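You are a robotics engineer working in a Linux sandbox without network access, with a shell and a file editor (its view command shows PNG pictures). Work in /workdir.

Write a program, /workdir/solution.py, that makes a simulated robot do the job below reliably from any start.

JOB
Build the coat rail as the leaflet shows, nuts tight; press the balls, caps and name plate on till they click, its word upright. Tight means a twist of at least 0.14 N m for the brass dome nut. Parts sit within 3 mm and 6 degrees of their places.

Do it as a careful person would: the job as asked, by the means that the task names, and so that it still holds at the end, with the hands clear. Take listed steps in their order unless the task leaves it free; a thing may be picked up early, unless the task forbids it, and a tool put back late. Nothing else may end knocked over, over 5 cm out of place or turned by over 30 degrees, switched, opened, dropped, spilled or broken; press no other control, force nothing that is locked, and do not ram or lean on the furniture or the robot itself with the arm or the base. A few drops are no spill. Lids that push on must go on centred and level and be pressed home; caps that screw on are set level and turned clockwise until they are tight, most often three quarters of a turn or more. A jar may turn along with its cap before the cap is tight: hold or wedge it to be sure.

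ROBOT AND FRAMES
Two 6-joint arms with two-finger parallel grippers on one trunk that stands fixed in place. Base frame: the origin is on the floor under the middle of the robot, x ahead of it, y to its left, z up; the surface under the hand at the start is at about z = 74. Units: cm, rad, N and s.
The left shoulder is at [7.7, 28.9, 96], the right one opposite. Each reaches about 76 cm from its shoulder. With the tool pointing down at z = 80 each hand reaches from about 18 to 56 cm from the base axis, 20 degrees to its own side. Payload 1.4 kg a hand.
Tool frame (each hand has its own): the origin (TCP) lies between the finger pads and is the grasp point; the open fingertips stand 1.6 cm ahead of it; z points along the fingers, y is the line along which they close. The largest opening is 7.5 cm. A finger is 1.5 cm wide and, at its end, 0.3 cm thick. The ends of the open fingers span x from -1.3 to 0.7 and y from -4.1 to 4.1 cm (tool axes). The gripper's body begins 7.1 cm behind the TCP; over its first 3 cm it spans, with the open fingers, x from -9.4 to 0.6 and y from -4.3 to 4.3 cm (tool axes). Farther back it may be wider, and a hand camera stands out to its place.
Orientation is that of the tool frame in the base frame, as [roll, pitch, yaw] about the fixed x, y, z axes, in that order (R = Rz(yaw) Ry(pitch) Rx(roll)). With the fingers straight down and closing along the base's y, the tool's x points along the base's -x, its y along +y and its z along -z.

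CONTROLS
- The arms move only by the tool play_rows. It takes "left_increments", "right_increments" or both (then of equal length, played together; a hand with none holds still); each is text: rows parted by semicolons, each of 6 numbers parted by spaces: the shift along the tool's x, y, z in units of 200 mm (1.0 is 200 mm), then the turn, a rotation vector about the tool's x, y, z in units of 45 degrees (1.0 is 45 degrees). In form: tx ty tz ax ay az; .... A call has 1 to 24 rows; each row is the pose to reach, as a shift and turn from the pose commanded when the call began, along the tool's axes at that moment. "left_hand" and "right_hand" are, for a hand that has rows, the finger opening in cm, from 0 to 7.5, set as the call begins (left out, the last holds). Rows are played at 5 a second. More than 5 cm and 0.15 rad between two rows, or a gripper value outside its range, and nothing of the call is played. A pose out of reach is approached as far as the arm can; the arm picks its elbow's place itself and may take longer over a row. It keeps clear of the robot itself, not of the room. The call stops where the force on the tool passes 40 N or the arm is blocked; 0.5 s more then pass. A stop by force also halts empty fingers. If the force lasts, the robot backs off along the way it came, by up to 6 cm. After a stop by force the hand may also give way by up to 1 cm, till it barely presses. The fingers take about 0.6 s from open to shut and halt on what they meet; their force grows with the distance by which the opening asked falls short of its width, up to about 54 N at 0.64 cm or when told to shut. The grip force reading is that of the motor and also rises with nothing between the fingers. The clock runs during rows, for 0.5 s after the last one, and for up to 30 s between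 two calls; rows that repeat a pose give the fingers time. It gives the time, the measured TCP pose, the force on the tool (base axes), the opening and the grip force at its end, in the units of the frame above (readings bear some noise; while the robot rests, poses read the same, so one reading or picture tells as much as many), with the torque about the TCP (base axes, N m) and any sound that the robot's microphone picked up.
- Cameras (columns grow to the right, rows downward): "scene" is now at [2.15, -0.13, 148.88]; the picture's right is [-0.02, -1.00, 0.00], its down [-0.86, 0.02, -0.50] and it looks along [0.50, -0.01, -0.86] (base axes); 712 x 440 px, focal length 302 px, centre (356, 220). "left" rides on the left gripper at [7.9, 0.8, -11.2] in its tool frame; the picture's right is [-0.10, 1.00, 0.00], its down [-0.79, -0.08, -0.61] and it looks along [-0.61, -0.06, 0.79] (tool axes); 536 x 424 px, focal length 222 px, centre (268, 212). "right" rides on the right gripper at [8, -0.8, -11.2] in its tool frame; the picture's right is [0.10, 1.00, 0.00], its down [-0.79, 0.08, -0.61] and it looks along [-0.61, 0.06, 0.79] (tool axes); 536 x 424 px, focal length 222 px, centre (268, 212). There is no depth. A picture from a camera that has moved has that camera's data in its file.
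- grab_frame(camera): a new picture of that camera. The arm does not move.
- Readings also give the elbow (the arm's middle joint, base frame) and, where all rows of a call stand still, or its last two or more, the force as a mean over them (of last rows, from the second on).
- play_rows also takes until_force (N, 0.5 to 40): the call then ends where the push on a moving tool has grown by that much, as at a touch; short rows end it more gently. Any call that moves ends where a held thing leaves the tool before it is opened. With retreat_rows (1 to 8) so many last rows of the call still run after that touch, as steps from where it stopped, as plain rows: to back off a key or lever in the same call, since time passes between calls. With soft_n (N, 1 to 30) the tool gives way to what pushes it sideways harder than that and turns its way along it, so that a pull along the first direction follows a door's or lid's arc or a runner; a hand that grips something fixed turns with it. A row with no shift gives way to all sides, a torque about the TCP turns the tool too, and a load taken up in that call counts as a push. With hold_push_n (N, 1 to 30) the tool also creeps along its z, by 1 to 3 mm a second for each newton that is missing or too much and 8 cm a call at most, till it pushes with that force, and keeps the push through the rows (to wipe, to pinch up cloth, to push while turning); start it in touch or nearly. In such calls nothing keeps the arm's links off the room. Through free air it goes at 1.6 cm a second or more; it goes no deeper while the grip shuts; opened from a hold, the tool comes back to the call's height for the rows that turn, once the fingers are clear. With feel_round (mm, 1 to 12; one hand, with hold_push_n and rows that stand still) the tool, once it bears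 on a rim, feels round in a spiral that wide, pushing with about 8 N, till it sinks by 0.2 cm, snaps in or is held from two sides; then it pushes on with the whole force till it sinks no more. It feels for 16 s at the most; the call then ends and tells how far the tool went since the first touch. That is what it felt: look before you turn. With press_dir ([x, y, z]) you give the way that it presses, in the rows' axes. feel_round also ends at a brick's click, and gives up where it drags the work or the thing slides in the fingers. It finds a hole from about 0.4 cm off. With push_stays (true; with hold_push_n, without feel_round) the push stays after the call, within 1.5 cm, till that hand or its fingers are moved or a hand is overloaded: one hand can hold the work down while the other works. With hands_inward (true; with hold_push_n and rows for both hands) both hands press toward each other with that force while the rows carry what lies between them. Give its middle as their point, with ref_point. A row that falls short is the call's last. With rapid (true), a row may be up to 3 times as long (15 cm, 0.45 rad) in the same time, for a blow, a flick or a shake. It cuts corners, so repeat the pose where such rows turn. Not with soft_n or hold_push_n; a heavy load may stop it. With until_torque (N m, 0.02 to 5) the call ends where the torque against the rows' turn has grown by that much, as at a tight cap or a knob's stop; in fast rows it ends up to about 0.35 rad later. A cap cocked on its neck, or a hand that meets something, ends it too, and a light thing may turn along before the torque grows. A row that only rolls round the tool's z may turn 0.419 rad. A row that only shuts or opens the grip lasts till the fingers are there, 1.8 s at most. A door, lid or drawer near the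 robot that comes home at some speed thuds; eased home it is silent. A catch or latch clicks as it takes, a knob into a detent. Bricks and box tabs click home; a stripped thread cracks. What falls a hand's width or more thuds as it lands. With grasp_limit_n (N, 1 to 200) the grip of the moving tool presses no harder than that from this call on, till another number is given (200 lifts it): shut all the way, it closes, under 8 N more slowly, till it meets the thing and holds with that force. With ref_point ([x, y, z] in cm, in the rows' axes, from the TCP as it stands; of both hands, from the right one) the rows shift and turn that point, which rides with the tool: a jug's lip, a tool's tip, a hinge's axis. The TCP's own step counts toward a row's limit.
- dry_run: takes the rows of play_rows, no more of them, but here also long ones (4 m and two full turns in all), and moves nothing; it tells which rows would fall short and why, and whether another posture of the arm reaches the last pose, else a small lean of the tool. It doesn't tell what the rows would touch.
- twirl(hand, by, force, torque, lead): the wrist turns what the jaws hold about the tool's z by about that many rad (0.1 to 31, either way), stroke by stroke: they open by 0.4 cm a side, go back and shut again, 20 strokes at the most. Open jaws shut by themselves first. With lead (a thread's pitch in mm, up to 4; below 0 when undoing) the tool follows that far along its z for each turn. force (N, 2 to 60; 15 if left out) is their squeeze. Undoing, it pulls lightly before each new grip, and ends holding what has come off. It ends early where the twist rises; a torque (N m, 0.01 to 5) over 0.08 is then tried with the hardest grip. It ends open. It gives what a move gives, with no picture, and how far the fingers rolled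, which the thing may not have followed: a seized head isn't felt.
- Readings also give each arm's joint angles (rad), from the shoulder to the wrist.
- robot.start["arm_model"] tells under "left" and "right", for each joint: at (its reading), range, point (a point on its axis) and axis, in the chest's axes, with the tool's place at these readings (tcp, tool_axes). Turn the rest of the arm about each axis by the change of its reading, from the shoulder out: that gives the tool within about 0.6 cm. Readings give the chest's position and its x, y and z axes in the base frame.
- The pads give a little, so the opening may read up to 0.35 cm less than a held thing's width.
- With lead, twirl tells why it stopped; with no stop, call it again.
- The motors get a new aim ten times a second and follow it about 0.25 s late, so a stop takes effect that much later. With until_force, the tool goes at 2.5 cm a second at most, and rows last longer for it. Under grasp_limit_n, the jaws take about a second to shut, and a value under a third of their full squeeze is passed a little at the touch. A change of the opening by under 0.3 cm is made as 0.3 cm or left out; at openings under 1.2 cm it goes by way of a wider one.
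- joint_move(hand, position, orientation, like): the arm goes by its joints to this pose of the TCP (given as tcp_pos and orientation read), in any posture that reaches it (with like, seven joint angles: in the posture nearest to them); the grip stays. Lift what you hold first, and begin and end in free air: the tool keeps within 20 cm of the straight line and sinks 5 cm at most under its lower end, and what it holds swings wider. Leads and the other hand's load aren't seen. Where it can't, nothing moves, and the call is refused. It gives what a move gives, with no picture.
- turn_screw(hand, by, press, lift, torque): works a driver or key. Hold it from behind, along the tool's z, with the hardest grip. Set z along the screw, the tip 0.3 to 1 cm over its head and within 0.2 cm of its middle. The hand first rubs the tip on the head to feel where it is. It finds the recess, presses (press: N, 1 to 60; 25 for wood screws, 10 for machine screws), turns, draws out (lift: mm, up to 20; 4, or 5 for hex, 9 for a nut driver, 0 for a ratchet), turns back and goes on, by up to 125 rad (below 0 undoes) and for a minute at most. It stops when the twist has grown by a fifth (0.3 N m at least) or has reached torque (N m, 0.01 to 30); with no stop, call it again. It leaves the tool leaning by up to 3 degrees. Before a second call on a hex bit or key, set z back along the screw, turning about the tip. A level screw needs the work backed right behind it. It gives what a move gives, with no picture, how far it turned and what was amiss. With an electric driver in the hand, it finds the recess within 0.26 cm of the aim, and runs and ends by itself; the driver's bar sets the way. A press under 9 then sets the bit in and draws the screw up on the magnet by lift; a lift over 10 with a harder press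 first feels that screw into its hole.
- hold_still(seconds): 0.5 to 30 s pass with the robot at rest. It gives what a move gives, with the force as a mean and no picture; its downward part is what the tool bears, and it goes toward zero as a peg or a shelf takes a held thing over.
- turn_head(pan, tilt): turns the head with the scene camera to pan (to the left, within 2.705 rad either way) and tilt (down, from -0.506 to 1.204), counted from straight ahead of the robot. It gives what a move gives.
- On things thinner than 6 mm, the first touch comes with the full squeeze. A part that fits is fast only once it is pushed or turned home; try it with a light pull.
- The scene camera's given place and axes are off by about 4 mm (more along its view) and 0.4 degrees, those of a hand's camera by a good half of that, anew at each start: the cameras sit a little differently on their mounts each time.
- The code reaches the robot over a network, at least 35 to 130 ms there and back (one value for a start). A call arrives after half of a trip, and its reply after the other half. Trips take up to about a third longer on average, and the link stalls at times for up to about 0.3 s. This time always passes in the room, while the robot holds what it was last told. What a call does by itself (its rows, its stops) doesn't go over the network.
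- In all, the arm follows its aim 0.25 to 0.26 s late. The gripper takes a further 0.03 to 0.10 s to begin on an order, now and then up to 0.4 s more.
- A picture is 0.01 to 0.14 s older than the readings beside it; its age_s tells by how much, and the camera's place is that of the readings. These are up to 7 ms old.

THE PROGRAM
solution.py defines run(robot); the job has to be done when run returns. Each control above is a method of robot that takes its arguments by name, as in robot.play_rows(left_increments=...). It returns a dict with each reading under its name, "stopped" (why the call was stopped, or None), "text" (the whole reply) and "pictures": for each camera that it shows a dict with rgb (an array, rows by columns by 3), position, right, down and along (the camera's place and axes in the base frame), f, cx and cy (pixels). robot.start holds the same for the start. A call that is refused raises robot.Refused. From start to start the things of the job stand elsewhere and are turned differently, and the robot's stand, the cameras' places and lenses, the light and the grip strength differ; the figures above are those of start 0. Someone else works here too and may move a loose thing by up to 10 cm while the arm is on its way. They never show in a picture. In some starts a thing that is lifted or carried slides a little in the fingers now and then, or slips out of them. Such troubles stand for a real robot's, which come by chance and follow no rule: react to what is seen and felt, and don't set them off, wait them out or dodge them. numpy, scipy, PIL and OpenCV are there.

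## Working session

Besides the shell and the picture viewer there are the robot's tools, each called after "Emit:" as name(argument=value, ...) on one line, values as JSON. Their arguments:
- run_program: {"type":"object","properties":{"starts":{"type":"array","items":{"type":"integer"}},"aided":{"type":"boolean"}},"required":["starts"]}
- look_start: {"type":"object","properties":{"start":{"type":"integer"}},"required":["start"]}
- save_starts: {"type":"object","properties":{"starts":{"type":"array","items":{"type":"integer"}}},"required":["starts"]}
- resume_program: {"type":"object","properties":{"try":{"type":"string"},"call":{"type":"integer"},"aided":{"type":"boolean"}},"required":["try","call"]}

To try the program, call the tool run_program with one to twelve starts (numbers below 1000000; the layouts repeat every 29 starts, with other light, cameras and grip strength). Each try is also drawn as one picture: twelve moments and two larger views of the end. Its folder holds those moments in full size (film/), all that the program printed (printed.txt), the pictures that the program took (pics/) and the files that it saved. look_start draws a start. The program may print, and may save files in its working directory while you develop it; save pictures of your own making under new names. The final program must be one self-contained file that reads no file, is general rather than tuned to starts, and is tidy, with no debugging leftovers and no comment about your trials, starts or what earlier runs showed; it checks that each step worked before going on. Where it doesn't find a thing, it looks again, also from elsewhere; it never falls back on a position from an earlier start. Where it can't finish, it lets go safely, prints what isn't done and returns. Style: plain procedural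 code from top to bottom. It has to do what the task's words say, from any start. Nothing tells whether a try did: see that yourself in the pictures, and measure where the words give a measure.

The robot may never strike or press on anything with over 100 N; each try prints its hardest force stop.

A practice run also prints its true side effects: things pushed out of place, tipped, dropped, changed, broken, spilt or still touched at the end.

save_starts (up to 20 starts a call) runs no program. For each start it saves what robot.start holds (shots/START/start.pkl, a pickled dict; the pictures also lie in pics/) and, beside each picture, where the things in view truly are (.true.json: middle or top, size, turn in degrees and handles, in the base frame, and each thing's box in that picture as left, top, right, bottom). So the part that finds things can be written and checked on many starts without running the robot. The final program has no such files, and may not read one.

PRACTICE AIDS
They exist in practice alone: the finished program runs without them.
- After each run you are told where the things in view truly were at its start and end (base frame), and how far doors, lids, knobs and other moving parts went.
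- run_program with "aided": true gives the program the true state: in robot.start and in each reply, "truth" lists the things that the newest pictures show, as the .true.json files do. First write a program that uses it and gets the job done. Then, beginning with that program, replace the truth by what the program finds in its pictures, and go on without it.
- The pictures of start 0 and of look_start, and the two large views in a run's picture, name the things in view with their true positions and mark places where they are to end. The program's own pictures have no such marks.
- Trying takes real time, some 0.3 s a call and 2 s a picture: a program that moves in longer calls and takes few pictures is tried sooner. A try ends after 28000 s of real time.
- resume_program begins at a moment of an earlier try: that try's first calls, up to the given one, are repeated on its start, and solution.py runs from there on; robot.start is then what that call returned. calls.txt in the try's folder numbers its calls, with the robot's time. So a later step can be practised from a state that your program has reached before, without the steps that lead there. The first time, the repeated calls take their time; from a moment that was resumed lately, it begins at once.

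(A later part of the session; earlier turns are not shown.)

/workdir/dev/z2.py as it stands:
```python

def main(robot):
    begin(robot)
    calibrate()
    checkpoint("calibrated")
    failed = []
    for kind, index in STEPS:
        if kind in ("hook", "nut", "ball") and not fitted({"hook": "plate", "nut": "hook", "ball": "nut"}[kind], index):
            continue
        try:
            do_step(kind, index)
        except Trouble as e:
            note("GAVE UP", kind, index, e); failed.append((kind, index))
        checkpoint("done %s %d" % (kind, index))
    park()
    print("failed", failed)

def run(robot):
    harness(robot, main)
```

```bash
cd /workdir; ls; wc -l dev/m*.py dev/z2.py dev/d_head.py; cat dev/build.sh
```

```text
dev
mont.py
pics
runs
shots
solution.py
start0
tile.py
truths.py
v
   280 dev/m1_base.py
    85 dev/m1b_shapes.py
    69 dev/m2_vision.py
   152 dev/m3_calib.py
    44 dev/m4_colour.py
   113 dev/m5_fit.py
   211 dev/m6_scene.py
   246 dev/m7_space.py
   154 dev/m8_examine.py
   224 dev/m90_plan.py
   216 dev/m91_handle.py
   219 dev/m92_seat.py
    71 dev/m93_run.py
    19 dev/z2.py
   111 dev/d_head.py
  2214 total
#!/bin/bash
# build.sh main.py : dev build with harness
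cd /workdir/dev; cat m[0-9]*.py d_head.py $1 > /workdir/solution.py; cat m[0-9]*.py d_head.py > lib.py
```

```bash
cd /workdir/dev; cat m1_base.py m1b_shapes.py
```

```text
"""Builds the coat rail: back plates, hooks, nuts, balls, caps and name plate.

The arms' readings are off by millimetres and degrees, so the program first
calibrates both arms from their own cameras.  Every part is then found with
the head camera, measured with a hand camera just before it is taken, turned
upright on the table where need be, fitted by feel and checked by sight.
Lengths are in cm, angles in rad, forces in N.
"""
from types import SimpleNamespace

import cv2
import numpy as np
from scipy import sparse
from scipy.optimize import least_squares, minimize
from scipy.spatial.transform import Rotation

cv2.setNumThreads(1)

# Everything that the program knows about the robot and the table.
W = SimpleNamespace()

TABLE = 74.0
UP = np.array([0.0, 0.0, 1.0])
SIDE = {"left": 1, "right": -1}


class Trouble(Exception):
    """A step did not work."""


# ---------------------------------------------------------------- geometry

def rot(axis, angle):
    """Rotation matrices about a coordinate axis."""
    angle = np.asarray(angle, float)
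    i, j = (axis + 1) % 3, (axis + 2) % 3
    m = np.zeros(angle.shape + (3, 3))
    m[..., axis, axis] = 1
    m[..., i, i] = m[..., j, j] = np.cos(angle)
    m[..., j, i] = np.sin(angle)
    m[..., i, j] = -m[..., j, i]
    return m


def turn(vector):
    return Rotation.from_rotvec(vector).as_matrix()


def turn_of(matrix):
    return Rotation.from_matrix(matrix).as_rotvec()


def pose(position=(0, 0, 0), axes=np.eye(3)):
    """4 x 4 poses from positions and axes (either may be a stack)."""
    position, axes = np.asarray(position, float), np.asarray(axes, float)
    t = np.zeros(np.broadcast_shapes(position.shape[:-1], axes.shape[:-2]) + (4, 4))
    t[..., :3, :3], t[..., :3, 3], t[..., 3, 3] = axes, position, 1
    return t


def inverse(t):
    axes = np.swapaxes(t[..., :3, :3], -1, -2)
    return pose(-(axes @ t[..., :3, 3:])[..., 0], axes)


def apply(t, points):
    """Points of a pose's own frame, in the outer frame."""
    points = np.asarray(points, float)
    if points.ndim == 1:
        return t[..., :3, :3] @ points + t[..., :3, 3]
    return points @ np.swapaxes(t[..., :3, :3], -1, -2) + t[..., None, :3, 3]


def shifted(t, by):
    """A pose moved along the base axes."""
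    return pose(t[..., :3, 3] + by, t[..., :3, :3])


def unit(v):
    return v / (np.linalg.norm(v, axis=-1, keepdims=True) + 1e-12)


def wrap(angle):
    return (angle + np.pi) % (2 * np.pi) - np.pi


def yaw_of(t):
    return np.arctan2(t[..., 1, 0], t[..., 0, 0])


def pointing(yaw, pitch=0.0, lean=0.0):
    """Tool axes: fingers down, facing yaw, pitched that way and leant sideways."""
    return rot(2, yaw) @ rot(1, -np.asarray(pitch)) @ rot(0, lean) @ np.diag([-1.0, 1, -1])


# -------------------------------------------------------------- kinematics
# Joints: azimuth, shoulder, elbow, wrist pitch, wrist lean, wrist roll.

UPPER_ARM, FOREARM, WRIST, HAND = 26.4, np.array([-6, 0, 24.5]), 7.4, np.array([4.4, 0, 16.63])
LOWEST = np.array([-2.4, -0.7, 0.52, -1.5, -1.2, -2.0])
HIGHEST = np.array([2.4, 1.9, 2.5, 1.5, 1.2, 2.0])
# Where a hand's camera sits in the tool frame, before calibration.
MOUNT = {"left": pose([7.95, 0.78, -11.21], turn([-0.4965, -0.548, 1.6012])),
         "right": pose([7.95, -0.78, -11.21], turn([-0.533, -0.4838, 1.415]))}


def arm_base(hand):
    return np.array([6.0, 30.0 * SIDE[hand], 96.0])


def forward(hand, q):
    axes = rot(2, q[..., 0])
    p = arm_base(hand) + axes @ [2.0, 0, 0]
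    for joint, link in ((1, UPPER_ARM * UP), (2, FOREARM), (3, WRIST * UP)):
        axes = axes @ rot(1, q[..., joint])
        p = p + axes @ link
    axes = axes @ rot(0, q[..., 4]) @ rot(2, q[..., 5])
    return pose(p + axes @ HAND, axes)


def backward(hand, t):
    """Joint angles for tool poses; the elbow reads 0 where they are out of reach."""
    w = apply(t, -HAND) - arm_base(hand)
    azimuth = np.arctan2(w[..., 1], w[..., 0])
    m = rot(2, -azimuth) @ t[..., :3, :3]
    pitch = np.arctan2(m[..., 0, 2], m[..., 2, 2]) % (2 * np.pi)
    x = np.hypot(w[..., 0], w[..., 1]) - 2 - WRIST * np.sin(pitch)
    z = w[..., 2] - WRIST * np.cos(pitch)
    fore = np.linalg.norm(FOREARM)
    cosine = (x * x + z * z - UPPER_ARM ** 2 - fore ** 2) / (2 * UPPER_ARM * fore)
    bend = np.arccos(np.clip(cosine, -1, 1))
    shoulder = np.arctan2(x, z) - np.arctan2(fore * np.sin(bend), UPPER_ARM + fore * np.cos(bend))
    elbow = bend + np.arctan2(-FOREARM[0], FOREARM[2])
    return np.stack([azimuth, shoulder, np.where(cosine < 1, elbow, 0), pitch - shoulder - elbow,
                     -np.arcsin(np.clip(m[..., 1, 2], -1, 1)),
                     np.arctan2(m[..., 1, 0], m[..., 1, 1])], -1)


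def sag(q):
    """How far the links hang beyond their motors under their own weight."""
    upper, fore, wrist = np.moveaxis(np.cumsum(q[..., 1:4], -1), -1, 0)
    ahead = (rot(1, wrist) @ rot(0, q[..., 4]))[..., 2]
    load4 = 0.73 * np.sin(wrist) + 0.71 * ahead[..., 0]
    load3 = load4 + 4.57 * np.sin(fore) - 1.12 * np.cos(fore)
    load = np.stack([0 * upper, load3 + 7.75 * np.sin(upper), load3, load4,
                     -0.71 * ahead[..., 1] * np.cos(wrist), 0 * upper], -1)
    return np.radians(load * [0, 0.04, 0.045, 0.31, 0.57, 0]
                      + np.tanh(20 * load) * [0, 0.18, 0.08, 0.105, 0.055, 0])


def footing(hand, errors):
    """How an arm's base is out of place.

    An arm's errors are 6 joint offsets, the shift and turn of its camera, and
    the shift and tilt of its base.  The readings make up for most of the shift
    that the wrist's pitch offset gives the tool."""
    shift = errors[12:15] + [22 * errors[3], 0, -0.1]
    return pose(arm_base(hand) + shift, rot(0, errors[15]) @ rot(1, errors[16] - 0.01)) @ pose(-arm_base(hand))


def true_pose(hand, q, errors=None):
    """The tool's true pose at these motor angles."""
    errors = W.errors[hand] if errors is None else errors
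    return footing(hand, errors) @ forward(hand, q + errors[:6] + sag(q))


def mount(hand, errors=None):
    errors = W.errors[hand] if errors is None else errors
    return shifted(MOUNT[hand] @ pose(axes=turn(errors[9:12])), errors[6:9])


def motors_for(hand, t):
    q = backward(hand, inverse(footing(hand, W.errors[hand])) @ t) - W.errors[hand][:6]
    return q - sag(q)


def joint_room(q):
    """The least distance of the joints from their ends; below 0 is out of reach."""
    return np.minimum(q - LOWEST, HIGHEST - q).min(-1)


def read_pose(hand):
    axes = Rotation.from_euler("xyz", W.reply[hand + "_orientation"]).as_matrix()
    return pose(W.reply[hand + "_tcp_pos"], axes)


def motors(hand):
    return backward(hand, read_pose(hand))


def tool(hand):
    return true_pose(hand, motors(hand))


def force(hand):
    return np.array(W.reply[hand + "_contact_force"], float)


def gap(hand):
    return W.reply[hand + "_finger_gap"]


# ------------------------------------------------------------------ motion

def steps_between(poses):
    """Shift and turn from each pose of a path to the next."""
    shift = np.linalg.norm(np.diff(poses[:, :3, 3], axis=0), axis=1)
    return shift, Rotation.from_matrix((inverse(poses[:-1]) @ poses[1:])[:, :3, :3]).magnitude()


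def line(start, end, step=1.0, swing=0.1):
    """Poses on the straight way from one to the other, without the first."""
    shift, spin = end[:3, 3] - start[:3, 3], turn_of(end[:3, :3] @ start[:3, :3].T)
    n = int(max(np.linalg.norm(shift) / step, np.linalg.norm(spin) / swing) + 0.999) or 1
    part = np.arange(1, n + 1)[:, None] / n
    return pose(start[:3, 3] + part * shift, turn(part * spin) @ start[:3, :3])


def play(hand, path, opening=None, free=True, **options):
    """Plays true tool poses as rows.  Returns whether all of them were played.

    W.aim holds the pose that the motors were last told.  After a move through
    free air it is drawn toward the reading, so that repeating a pose closes in
    on it."""
    rows = forward(hand, motors_for(hand, np.asarray(path)))
    shift, spin = steps_between(np.concatenate([W.aim[hand][None], rows]))
    most = 0.44 if options.get("rapid") else 0.145
    if shift.max() > 4.8 or spin.max() > most:
        ends = zip([W.aim[hand]] + list(rows), rows)
        rows = np.concatenate([line(a, b, 4.8, most) for a, b in ends])
    if opening is not None:
        options[hand + "_hand"] = float(np.clip(opening, 0, 7.5))
    for first in range(0, len(rows), 24):
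        batch = rows[first:first + 24]
        local = inverse(W.aim[hand]) @ batch
        numbers = np.c_[local[:, :3, 3] / 20, turn_of(local[:, :3, :3]) / (np.pi / 4)]
        options[hand + "_increments"] = ";".join(" ".join("%.5f" % x for x in row) for row in numbers)
        W.reply = W.robot.play_rows(**options)
        options.pop(hand + "_hand", None)
        W.snapped |= "snap" in W.reply["text"] or "click" in W.reply["text"]
        if W.reply["stopped"] or "out of reach" in W.reply["text"]:
            W.aim[hand] = read_pose(hand)
            return False
        W.aim[hand] = batch[-1]
    if free:
        reading = read_pose(hand)
        spin = turn_of(reading[:3, :3] @ W.aim[hand][:3, :3].T)
        W.aim[hand] = pose((W.aim[hand][:3, 3] + reading[:3, 3]) / 2, turn(spin / 2) @ W.aim[hand][:3, :3])
    return True


def aimed(hand):
    """The true pose that the hand was last sent to."""
    return true_pose(hand, backward(hand, W.aim[hand]))


def settle(hand, target, within=0.06, point=(0, 0, 0), tries=6):
    """Repeats a pose in free air till a point of the tool rests that near its place."""
    for _ in range(tries):
        if np.linalg.norm((apply(tool(hand), point) - apply(target, point)) * [1, 1, 0.6]) < within:
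            break
        play(hand, [target])


def parking(hand):
    """A pose that leaves the head's view free.  A wall stands close on the right."""
    yaw, out = (1.6, 32) if hand == "left" else (-0.45, 22)
    return pose(arm_base(hand) + rot(2, yaw) @ [out, 0, 2], pointing(yaw, 0.1))


def begin(robot):
    W.robot, W.reply = robot, robot.start
    W.errors = {hand: np.zeros(17) for hand in SIDE}
    W.aim = {hand: read_pose(hand) for hand in SIDE}
    W.head_error = np.zeros(6)
    W.parts, W.fitted, W.held, W.working, W.snapped = [], [], None, None, False
    # What was taken for a part from afar, but was none.
    W.mirages = []
    # After a mishap, choices are varied at random by this whim.
    W.rng, W.whim = np.random.default_rng(0), 0.0


# ------------------------------------------------------------------ shapes
# A shape is a list of convex pieces, each given by its corners.

def lathe(profile, at=(0, 0, 0), n=20):
    """A round piece from its (radius, height) profile."""
    around = np.linspace(0, 2 * np.pi, n, endpoint=False)
    return np.array([(r * np.cos(a), r * np.sin(a), z) for r, z in profile for a in around]) + at


def slab(half_x, half_y, low, high, radius=0.0, at=(0, 0, 0)):
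    """A box whose upright edges are rounded."""
    corner = lathe([(radius, low), (radius, high)], n=16 if radius else 1)
    return np.concatenate([corner + [sx * (half_x - radius), sy * (half_y - radius), 0]
                           for sx in (1, -1) for sy in (1, -1)]) + at


def tube(spine, radius):
    """Pieces of a round rod that bends in the xz plane."""
    spine = np.asarray(spine, float)
    along = np.gradient(spine, axis=0)
    rings = [lathe([(radius, 0)], n=12) @ rot(1, np.arctan2(d[0], d[2])).T + p for p, d in zip(spine, along)]
    return [np.r_[a, b] for a, b in zip(rings, rings[1:])]


# A finger, level by level from its tip: z, least x, its thickness there, and that at its other edge.
FINGER = np.array([[1.6, -0.9, 0.2, 0.2], [1.2, -1.3, 0.27, 0.27], [0, -2.2, 0.5, 0.5], [-1.2, -3.2, 0.8, 0.9],
                   [-2.6, -4.5, 1.15, 1.5], [-3.8, -6.0, 1.5, 2.2], [-4.8, -8.0, 1.8, 2.8], [-5.5, -9.4, 2.0, 3.2],
                   [-7.0, -9.4, 2.0, 3.2]])
FINGER_EDGE = 0.7


def finger_shape(opening):
    levels = [np.array([(x, opening / 2 + y, z) for x in (least, FINGER_EDGE) for y in (0, thick)])
              for z, least, _, thick in FINGER]
    return [np.r_[a, b] * [1, side, 1] for a, b in zip(levels, levels[1:]) for side in (1, -1)]


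# Every part's frame has its origin on the underside, and in the finished rail
# the rail's axes: x away from the robot, y along the rail, z up.
HOOK_TIP = np.array([-4.28, 0, 6.0])
HOOK_SPINE = [(-4.05, 0, 0.58), (-4.85, 0, 0.58), (-5.46, 0, 0.85), (-6.04, 0, 1.6), (-6.23, 0, 2.5),
              (-6.0, 0, 3.4), (-5.38, 0, 4.1), (-4.58, 0, 4.8), (-4.28, 0, 5.45)]
HOOK_PIN = lathe([(0.25, 0), (0.25, 0.75)], HOOK_TIP)
# The round parts' profiles, and the radii of the hole and of the flat ring on their undersides.
ROUND = {"nut": [(1, 0), (1.05, 0.1), (1.05, 1.05), (0.95, 1.31), (0.63, 1.6), (0.3, 1.7)],
         "ball": [(0.7, 0), (0.98, 0.25), (1.1, 0.6), (1.1, 1.36), (0.96, 1.73), (0.55, 2.02)],
         "cap": [(1.03, 0), (1.03, 0.92), (0.8, 1.18)]}
UNDERSIDES = {"nut": (0.29, 0.5, 0.8), "ball": (0.29, 0.5, 0.55), "cap": (0.62, 0.76, 0.88)}
SHAPES = {
    "plate": [slab(3.88, 1.69, 0, 0.4, 0.7)],
    "hook": [slab(3.24, 0.9, 0, 0.43, 0.55, (-1.75, 0, 0)), *tube(HOOK_SPINE, 0.46),
             lathe([(0.46, -0.6), (0.6, -0.15), (0.6, 0)], HOOK_TIP)],
    "name": [slab(1.3, 2.77, 0, 1.0)],
    **{kind: [lathe(profile)] for kind, profile in ROUND.items()}}
MIDDLE = {kind: (np.concatenate(shape).min(0) + np.concatenate(shape).max(0)) / 2 for kind, shape in SHAPES.items()}
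# The ways in which a part lies still, the upright one first.
RESTS = {"plate": [np.eye(3)],
         "hook": [np.eye(3), rot(0, 1.65), rot(0, -1.65)],
         "name": [np.eye(3), rot(1, np.pi), rot(1, np.pi / 2), rot(1, -np.pi / 2)],
         **{kind: [np.eye(3), rot(1, np.pi / 2), rot(1, -np.pi / 2), rot(1, np.pi)] for kind in ROUND}}

# The frames of the fixtures lie in the middle of their tops.
RAIL_TOP, STATIONS, SCREWS = 76.6, (14.5, 6.5, -6.5, -14.5), (19.22, -19.22)
STUD_X, PIN_X, SCREW_X = 1.71, -0.69, -0.09
STUD = lathe([(0.29, 0), (0.29, 1.38), (0.21, 1.48)])
PIN = lathe([(0.21, 0), (0.21, 0.88), (0.13, 0.98)])
SCREW = lathe([(0.52, 0), (0.52, 0.41)])
CLIP = slab(0.55, 1.94, 0, 0.3)
STEEL = ([STUD + [STUD_X, y, 0] for y in STATIONS] + [PIN + [PIN_X, y, 0] for y in STATIONS]
         + [SCREW + [SCREW_X, y, 0] for y in SCREWS] + [CLIP + [SCREW_X, 0, 0]])
# Half sizes of the table top, the rail's jig, the plates' rack and the caps' peg board.
TOP, JIG, RACK, BOARD = (41.5, 80.0), (6.7, 23.0), (4.0, 14.7), (10.65, 8.05)
FIXTURES = {
    "table": [slab(*TOP, -9, 0), slab(90, 5, -9, 90, at=(0, -85.5, 0))],
    "rail": [slab(5, 21.15, -3, 0), slab(*JIG, -3, -2), slab(4, 22.8, -3, -0.6),
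             *(slab(6.7, 3.5, -3, -0.6, at=(0, y, 0)) for y in (16.9, -16.9)), *STEEL],
    "rack": [slab(*RACK, -1, 0), *(slab(0.38, 14.5, -1, 0.9, at=(x, 0, 0)) for x in (2.45, -2.45))],
    "board": [slab(*BOARD, -1, 0), *(slab(0.6, 0.6, -1, 1.0, at=(5.35 * x, 5.35 * y, 0))
                                     for x in (-1.5, -0.5, 0.5, 1.5) for y in (-1, 0, 1))]}
# The leaflet leans back from its lower edge.
SHEET = np.array([[0, 21, 0], [0, -21, 0], [14.85, -21, 25.7], [14.85, 21, 25.7]])
# The platform that the arms stand on, and the robot's trunk, in the base frame.
BODY = [slab(18, 45, 60, 90, at=(0.5, 0, 0)), slab(16, 44, 60, 110, at=(-3, 0, 0))]
```

```bash
cd /workdir/dev; cat m2_vision.py m3_calib.py m4_colour.py m5_fit.py
```

```text
# ---------------------------------------------------------------- pictures

GRIPPER_OUTLINE = np.array([[90, 424], [78, 285], [190, 166], [350, 166], [480, 295], [460, 424]])


def head_pose(view, error):
    return pose(view.given[:3, 3] + error[:3], turn(error[3:]) @ view.given[:3, :3])


def grab(camera):
    """A new picture with its camera's true pose."""
    picture = W.robot.grab_frame(camera=camera)["pictures"][camera]
    view = SimpleNamespace(camera=camera, rgb=picture["rgb"], f=picture["f"], swivel=0.0,
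                           centre=np.array([picture["cx"], picture["cy"]]) - 0.5)
    if camera == "scene":
        axes = Rotation.from_matrix(np.c_[picture["right"], picture["down"], picture["along"]])
        view.given = pose(picture["position"], axes.as_matrix())
        view.pose = head_pose(view, W.head_error)
        view.arms = [[arm_base(hand), W.reply[hand + "_elbow"], *apply(tool(hand), [-HAND - WRIST * UP, -HAND / 3])]
                     for hand in SIDE]
    else:
        view.q, view.gap = motors(camera), gap(camera)
        view.tool = true_pose(camera, view.q)
        view.pose = view.tool @ mount(camera)
    return view


def project(view, points):
    """Pixel places of points; those behind the camera land far outside."""
    local = (np.asarray(points, float) - view.pose[:3, 3]) @ view.pose[:3, :3]
    depth = local[..., 2:]
    return np.where(depth > 1, local[..., :2] / np.maximum(depth, 1) * view.f + view.centre, -999.0)


def rays(view, pixels):
    flat = (np.asarray(pixels, float) - view.centre) / view.f
    return unit(flat @ view.pose[:3, :2].T + view.pose[:3, 2])


def at_height(view, pixels, z):
    """Where the rays of these pixels meet a level plane."""
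    ray, origin = rays(view, pixels), view.pose[:3, 3]
    return origin + ray * ((z - origin[2]) / np.minimum(ray[..., 2], -1e-3))[..., None]


def sample(image, pixels, method=cv2.INTER_LINEAR):
    """The image's values at these pixel places, 0 outside it."""
    pixels = np.asarray(pixels, np.float32)
    if not pixels.size:
        return np.zeros(pixels.shape[:-1] + image.shape[2:], image.dtype)
    values = cv2.remap(image, pixels.reshape(-1, pixels.shape[-2], 2), None, method)
    return values.reshape(pixels.shape[:-1] + image.shape[2:])


def level_grid(frame, half_x, half_y, step):
    """Points of a frame's xy plane, with x along the rows and y along the columns."""
    x, y = np.meshgrid(np.arange(-half_x, half_x + step / 2, step),
                       np.arange(-half_y, half_y + step / 2, step), indexing="ij")
    return frame[:3, 3] + x[..., None] * frame[:3, 0] + y[..., None] * frame[:3, 1]


def unhidden(view):
    """Mask of the pixels that the hand's own gripper cannot cover."""
    mask = np.ones(view.rgb.shape[:2], np.uint8)
    if view.camera != "scene":
        cv2.fillPoly(mask, [GRIPPER_OUTLINE], 0)
    return mask


# ------------------------------------------------------------- calibration

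# How large an arm's errors may be.
ARM_SPREAD = [0.006] * 3 + [0.06] * 3 + [0.22] * 3 + [0.003] * 3 + [0.45, 0.25, 0.25, 0.005, 0.005]
SHARED = 2 * len(ARM_SPREAD)


def table_features(view, sift):
    """Features of a picture, found where it is redrawn as if seen from above."""
    origin = view.pose[:3, 3]
    if view.camera == "scene":
        grid = level_grid(pose([W.rail[0, 3] - 4, W.rail[1, 3] - 10, TABLE + 1]), 22, 44, 0.1)
    else:
        ahead = unit(view.pose[:3, 2] * [1, 1, 0])
        grid = level_grid(pose(np.r_[origin[:2] + 8 * ahead[:2], TABLE + 1]), 26, 26, 0.1)
    pixels = project(view, grid)
    flat = sample(cv2.cvtColor(view.rgb, cv2.COLOR_RGB2GRAY), pixels, cv2.INTER_CUBIC)
    steep = np.linalg.norm((grid - origin)[..., :2], axis=-1) < 1.9 * (origin[2] - TABLE)
    mask = cv2.erode(sample(unhidden(view), pixels, cv2.INTER_NEAREST) * steep, np.ones((9, 9), np.uint8))
    found = {k.pt: k for k in sift.detect(flat, mask) if 2.2 < k.size < 20}
    found = sorted(found.values(), key=lambda k: -k.response)[:600]
    if len(found) < 10:
        return None
    for k in found:
        k.angle = 0
    found, marks = sift.compute(flat, found)
    places = grid[0, 0] + np.array([(k.pt[1], k.pt[0], 0) for k in found]) * 0.1
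    return SimpleNamespace(places=places, flat=(project(view, places) - view.centre) / view.f,
                           marks=np.sqrt(marks / (marks.sum(1, keepdims=True) + 1)))


def feature_tracks(features):
    """Groups of (picture, feature) that show one and the same spot."""
    parent = {}

    def root(key):
        while parent.setdefault(key, key) != key:
            key = parent[key]
        return key

    for i, a in enumerate(features):
        for j, b in enumerate(features[:i]):
            if a is None or b is None:
                continue
            likeness = a.marks @ b.marks.T
            for axis in (0, 1):
                likeness *= np.abs(a.places[:, None, axis] - b.places[:, axis]) < 5
            mine, theirs = np.arange(len(likeness)), likeness.argmax(1)
            best = likeness[mine, theirs]
            good = (likeness.argmax(0)[theirs] == mine) & (best > 0.9)
            likeness[mine, theirs] = 0
            good &= 1 - best < 0.6 * (1 - likeness.max(1))
            if good.sum() < 12:
                continue
            mine, theirs = mine[good], theirs[good]
            _, fits = cv2.findEssentialMat(a.flat[mine], b.flat[theirs], np.eye(3), cv2.USAC_FAST, 0.99, 0.004, 200)
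            if fits is not None and fits.sum() >= 10:
                for m, t in zip(mine[fits[:, 0] > 0], theirs[fits[:, 0] > 0]):
                    parent[root((i, m))] = root((j, t))
    groups = {}
    for key in list(parent):
        groups.setdefault(root(key), []).append(key)
    return [g for g in groups.values() if 3 <= len(g) == len({i for i, _ in g})]


def camera_poses(views, x):
    """The cameras' poses for the unknowns x: both arms' errors, then six for each picture."""
    own = x[SHARED:].reshape(-1, 6)
    poses = np.zeros((len(views), 4, 4))
    for hand, errors in zip(SIDE, x[:SHARED].reshape(2, -1)):
        mine = [i for i, v in enumerate(views) if v.camera == hand]
        q = np.array([views[i].q for i in mine]) + own[mine]
        poses[mine] = true_pose(hand, q, errors) @ mount(hand, errors)
    poses[0] = head_pose(views[0], own[0])
    return poses


def pose_slopes(views, x):
    """How every camera shifts and turns with each unknown."""
    poses, n = camera_poses(views, x), len(views)
    slopes = np.zeros((n, 6, len(x)))
    for j in range(SHARED + 6):
        which = np.full(n, j) if j < SHARED else np.arange(j, len(x), 6)
        nudged = x.copy()
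        nudged[which] += 1e-5
        moved = camera_poses(views, nudged)
        spin = turn_of(moved[:, :3, :3] @ np.swapaxes(poses[:, :3, :3], 1, 2))
        slopes[np.arange(n), :, which] = np.c_[moved[:, :3, 3] - poses[:, :3, 3], spin] / 1e-5
    return poses, slopes.reshape(6 * n, -1)


def adjust_bundle(views):
    """Finds the errors of the arms and the head from pictures of the table.

    The first picture is the head's.  Returns whether both hands' pictures agree well."""
    sift = cv2.SIFT_create(contrastThreshold=0.008, edgeThreshold=8)
    features = [table_features(view, sift) for view in views]
    tracks = feature_tracks(features)
    if len(tracks) < 60:
        return False
    shot = np.array([i for track in tracks for i, _ in track])
    spot = np.array([k for k, track in enumerate(tracks) for _ in track])
    seen = np.array([features[i].flat[m] for track in tracks for i, m in track])
    points = np.array([np.mean([features[i].places[m] for i, m in track], 0) for track in tracks])
    focal = np.array([v.f for v in views])[shot, None]
    n = 6 * len(views)
    play_in_gears = np.array([0.002, 0.0005, 0.0005, 0.0008, 0.0008, 0.0008])
    x = np.r_[W.errors["left"], W.errors["right"], W.head_error, np.zeros(n - 6)]
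    rows = np.repeat(np.arange(2 * len(shot)), 9)
    columns = np.repeat(np.c_[shot[:, None] * 6 + np.arange(6), n + spot[:, None] * 3 + np.arange(3)], 2, 0)
    for step in range(24):
        poses, slopes = pose_slopes(views, x)
        reach = points[spot] - poses[shot, :3, 3]
        local = np.einsum("nji,nj->ni", poses[shot, :3, :3], reach)
        flat = local[:, :2] / local[:, 2:]
        miss = (flat - seen) * focal
        size = np.linalg.norm(miss, axis=1)
        weight = (1 + (size / max(0.4, 20 * 0.6 ** step)) ** 2) ** -0.5 / 0.3
        by_point = np.concatenate([np.broadcast_to(np.eye(2), (len(shot), 2, 2)), -flat[..., None]], 2)
        by_point = (by_point * (focal / local[:, 2:])[..., None]) @ np.swapaxes(poses[shot, :3, :3], 1, 2)
        blocks = np.concatenate([-by_point, np.cross(by_point, reach[:, None]), by_point], 2)
        jacobian = sparse.csr_matrix(((blocks * weight[:, None, None]).ravel(), (rows, columns.ravel())))
        # Spots on bare surfaces are held to their known heights, the others only loosely.
        if step % 8 == 0:
            views[0].pose = poses[0]
            heights = bare_height(views[0], points)
        bare = np.isfinite(heights)
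        off = (points[:, 2:] - np.where(bare, heights, TABLE + 1)[:, None]) * UP
        hold = np.full(points.shape, 1e-2)
        hold[:, 2] = np.where(bare, 1 / (0.08 ** 2 + 2 * off[:, 2] ** 2), 0.05)
        normal = (jacobian.T @ jacobian + sparse.diags(np.r_[np.zeros(n), hold.ravel()])).tocsr()
        pull = jacobian.T @ (miss * weight[:, None]).ravel() + np.r_[np.zeros(n), (hold * off).ravel()]
        cross, inner = normal[:n, n:], normal[n:, n:].tobsr((3, 3))
        inner.data = np.linalg.inv(inner.data)
        reduced = (normal[:n, :n] - cross @ inner @ cross.T).toarray()
        # A picture that disagrees with its readings is tied to them less.
        odd = np.linalg.norm(x[SHARED + 6:].reshape(-1, 6) / play_in_gears, axis=1) * (step > 7)
        own_spread = np.outer(np.maximum(odd / 2.5, 1), play_in_gears)
        stiffness = np.r_[ARM_SPREAD * 2, [0.4] * 3, [0.007] * 3, own_spread.ravel()] ** -2.0
        change = -np.linalg.solve(slopes.T @ reduced @ slopes + np.diag(stiffness),
                                  slopes.T @ (pull[:n] - cross @ (inner @ pull[n:])) + stiffness * x)
        x = x + change
        points = points - (inner @ (pull[n:] + cross.T @ (slopes @ change))).reshape(-1, 3)
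    W.errors = dict(zip(SIDE, x[:SHARED].reshape(2, -1)))
    W.head_error = x[SHARED:SHARED + 6]
    for view, t in zip(views, camera_poses(views, x)):
        view.pose = t
    counts = np.bincount(shot[size < 1], minlength=len(views))
    note("bundle", len(tracks), [(int((heights == h).sum()), np.median(off[heights == h, 2]).round(2)) for h in np.unique(heights[bare])], counts, np.median(size), W.errors, W.head_error); D.x = x
    return all(sum(c >= 15 for v, c in zip(views, counts) if v.camera == hand) >= 9 for hand in SIDE)


# ----------------------------------------------------------------- colours

# The back plates as the leaflet sets them on the rail, from the left.
PLATES = ("red", "yellow", "green", "blue")


def ramp(x, low, high):
    return np.clip((x - low) / (high - low), 0, 1)


def table_colour(view):
    """The picture's colour of the grey table top."""
    centre = [48, 10, TABLE] if view.camera == "scene" else view.pose[:3, 3] * [1, 1, 0] + [5, 0, TABLE]
    pixels = project(view, level_grid(pose(centre), 20, 45, 0.7))
    seen = sample(unhidden(view), pixels, cv2.INTER_NEAREST) > 0
    rgb = sample(view.rgb, pixels)[seen].astype(float)
    top = rgb.max(1)
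    return np.median(rgb[(top - rgb.min(1) < 0.22 * top) & (top > 65) & (top < 175)], 0)


def balanced(view):
    """The picture with white as neutral and the table's brightness as 1."""
    return (view.rgb / (table_colour(view) * [1.075, 1.03, 1])).astype(np.float32)


def likeness(kind, rgb):
    """How well balanced colours suit a material, from 0 to 1."""
    hue, strength, value = np.moveaxis(cv2.cvtColor(rgb.reshape(1, -1, 3), cv2.COLOR_RGB2HSV).reshape(rgb.shape), -1, 0)
    if kind == "table":
        return ramp(strength, 0.2, 0.14) * ramp(np.abs(value - 1), 0.35, 0.25) * ramp(rgb[..., 2] - rgb[..., 0], 0, 0.03)
    if kind in ("ball", "name"):
        return ramp(strength, 0.2, 0.1) * ramp(value, 1.15, 1.4)
    if kind == "china":
        warm = ramp(rgb[..., 0] - rgb[..., 2], -0.01, 0.04) * ramp(value, 0.55, 0.8)
        return ramp(strength, 0.3, 0.2) * np.maximum(warm, ramp(value, 1.15, 1.4))
    if kind == "steel":
        return ramp(strength, 0.3, 0.18) * ramp(value, 0.3, 0.5)
    if kind == "hook":
        return ramp(value, 0.7, 0.35) * ramp(strength * value, 0.2, 0.12)
    middle, width, least = {"wood": (31, 6, 0.12), "nut": (44, 10, 0.2), "cap": (18, 9, 0.3), "red": (0, 12, 0.25),
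                            "yellow": (44, 8, 0.25), "green": (126, 40, 0.2), "blue": (217, 25, 0.3)}[kind]
    return ramp(np.abs((hue - middle + 180) % 360 - 180), width + 1.5, width - 1.5) * ramp(strength, least, least + 0.1)


# -------------------------------------------------------- fitting outlines

def contour(view, shape, t, spacing=2.0):
    """Spots on a shape's outline: its own points there, their pixels and the outward normals.

    Corners with a fourth number 0 mark an edge that does not show."""
    points, normals, edges = [shape[0][:0]], [np.zeros((0, 2))], []
    for piece in shape:
        pixels = project(view, apply(t, piece[:, :3]))
        if pixels.min() < -300 or pixels.max() > 1000:
            continue
        order = cv2.convexHull(pixels.astype(np.float32), returnPoints=False)[:, 0]
        order = np.r_[order, order[0]]
        sides = np.diff(pixels[order], axis=0)
        ends = np.r_[0, np.cumsum(np.hypot(*sides.T) + 1e-9)]
        at = np.arange(0.5, ends[-1] / spacing) * spacing
        k = np.searchsorted(ends, at) - 1
        share = ((at - ends[k]) / (ends[k + 1] - ends[k]))[:, None]
        outward = unit(sides @ [[0, -1], [1, 0]])
        points.append(piece[order[k]] * (1 - share) + piece[order[k + 1]] * share)
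        normals.append(outward[k])
        edges.append((outward, (outward * pixels[order[:-1]]).sum(1)))
    points, normals = np.concatenate(points), np.concatenate(normals)
    pixels = project(view, apply(t, points[:, :3]))
    keep = sample(view.free, pixels, cv2.INTER_NEAREST) > 0
    if points.shape[1] == 4:
        points, keep = points[:, :3], keep & (points[:, 3] > 0.15)
    for outward, limit in edges if len(edges) > 1 else []:
        keep &= ((pixels + 0.7 * normals) @ outward.T - limit).max(1) > 0
    return points[keep], pixels[keep], normals[keep]


def paint(view, shape, t, margin=0):
    """Mask of the pixels that a shape covers."""
    mask = np.zeros(view.rgb.shape[:2], np.uint8)
    for piece in shape:
        pixels = project(view, apply(t, piece))
        if pixels.min() > -900:
            cv2.fillConvexPoly(mask, cv2.convexHull(np.round(pixels).astype(np.int32)), 1)
    return cv2.dilate(mask, np.ones((2 * margin + 1,) * 2, np.uint8))


def prepare(view):
    """Adds the balanced colours, and the mask of what the robot leaves free."""
    view.colours = balanced(view)
    view.free = np.pad(np.ones(np.subtract(view.rgb.shape[:2], 6), np.uint8), 3)
    if view.camera != "scene":
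        view.free &= 1 - paint(view, finger_shape(view.gap), view.tool, 3)
    else:
        cube = slab(4.5, 4.5, -4.5, 4.5, 4)
        links = [np.r_[cube + a, cube + b] for joints in view.arms for a, b in zip(joints, joints[1:])]
        view.free &= 1 - paint(view, links, np.eye(4))
    return view


def edge_scores(view, material, pixels, normals, reach):
    """How much each offset along the normals looks like the material's border, from 0 to 1."""
    n = int(2 * reach)
    colours = sample(view.colours, pixels[:, None] + np.arange(-n - 6, n + 7)[:, None] / 2 * normals[:, None])
    tones = colours @ np.array([[0.3, 1.2, -1.5], [0.4, 0, 3], [0.3, -1.2, -1.5]], np.float32)
    step = np.linalg.norm(tones[:, 8:-4] - tones[:, 4:-8], axis=-1)
    step = (step / (0.1 + cv2.dilate(step, np.ones((1, 9))))) ** 2
    like = cv2.blur(likeness(material, colours), (3, 1))
    inside, outside = like[:, 2:-10], like[:, 10:-2]
    return np.arange(-n, n + 1) / 2, step * np.clip(0.25 + 0.75 * inside - 0.5 * outside, 0, 1).astype(np.float32)


def fit(views, models, t, spread, reaches=(6, 3, 2.5), axes=np.eye(3), slack=0.002):
    """Moves a pose till its models' outlines lie on the pictures' edges.

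    models lists (material, shape); spread is how far the pose may be off along
    and about the axes.  The first joint's backlash lets each picture be off by
    the angle slack; the angle found is noted as its swivel.  Returns the pose and
    how well it fits in each picture."""
    middle = apply(t, np.concatenate([piece[:, :3] for _, shape in models for piece in shape]).mean(0))
    stiffness = np.r_[spread, np.full(len(views), slack + 1e-6)] ** -2.0
    x = np.zeros(len(stiffness))

    def moved(swivel=0.0, pivot=np.zeros(3)):
        own = pose(middle + axes @ x[:3], turn(axes @ x[3:6])) @ shifted(t, -middle)
        return pose(pivot, rot(2, -swivel)) @ shifted(own, -pivot)

    for reach in reaches:
        slopes, scores, owners = [], [], []
        for i, view in enumerate(views):
            pivot = arm_base(view.camera) if view.camera in SIDE else np.zeros(3)
            now = moved(x[6 + i], pivot)
            for material, shape in models:
                points, pixels, normals = contour(view, shape, now)
                if len(points):
                    points = apply(now, points)
                    depth = (points - view.pose[:3, 3]) @ view.pose[:3, 2]
                    slope = np.c_[normals * view.f, -((pixels - view.centre) * normals).sum(1)]
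                    slope = slope @ view.pose[:3, :3].T / depth[:, None]
                    swivel = np.outer(np.cross(slope, points - pivot)[:, 2], np.eye(len(views))[i])
                    slopes.append(np.c_[slope @ axes, np.cross(points - middle, slope) @ axes, swivel])
                    offsets, score = edge_scores(view, material, pixels, normals, reach)
                    scores.append(score)
                    owners += [i] * len(score)
        if not slopes:
            return t, np.zeros(len(views))
        slopes, scores, change = np.concatenate(slopes), np.concatenate(scores), 0 * x
        for blur in np.geomspace(reach / 2, max(reach / 6, 0.7), 10):
            weights = scores * np.exp(-0.5 * ((offsets - (slopes @ change)[:, None]) / blur) ** 2) / blur
            change = np.linalg.solve(slopes.T * weights.sum(1) @ slopes + np.diag(stiffness),
                                     slopes.T @ (weights @ offsets) - stiffness * x)
        x = x + change
    for view, swivel in zip(views, x[6:]):
        view.swivel = swivel
    found = sample(scores, np.c_[2 * (slopes @ change - offsets[0]), np.arange(len(scores))])
    return moved(), np.bincount(owners, found, len(views)) / (np.bincount(owners, minlength=len(views)) + 5)
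```

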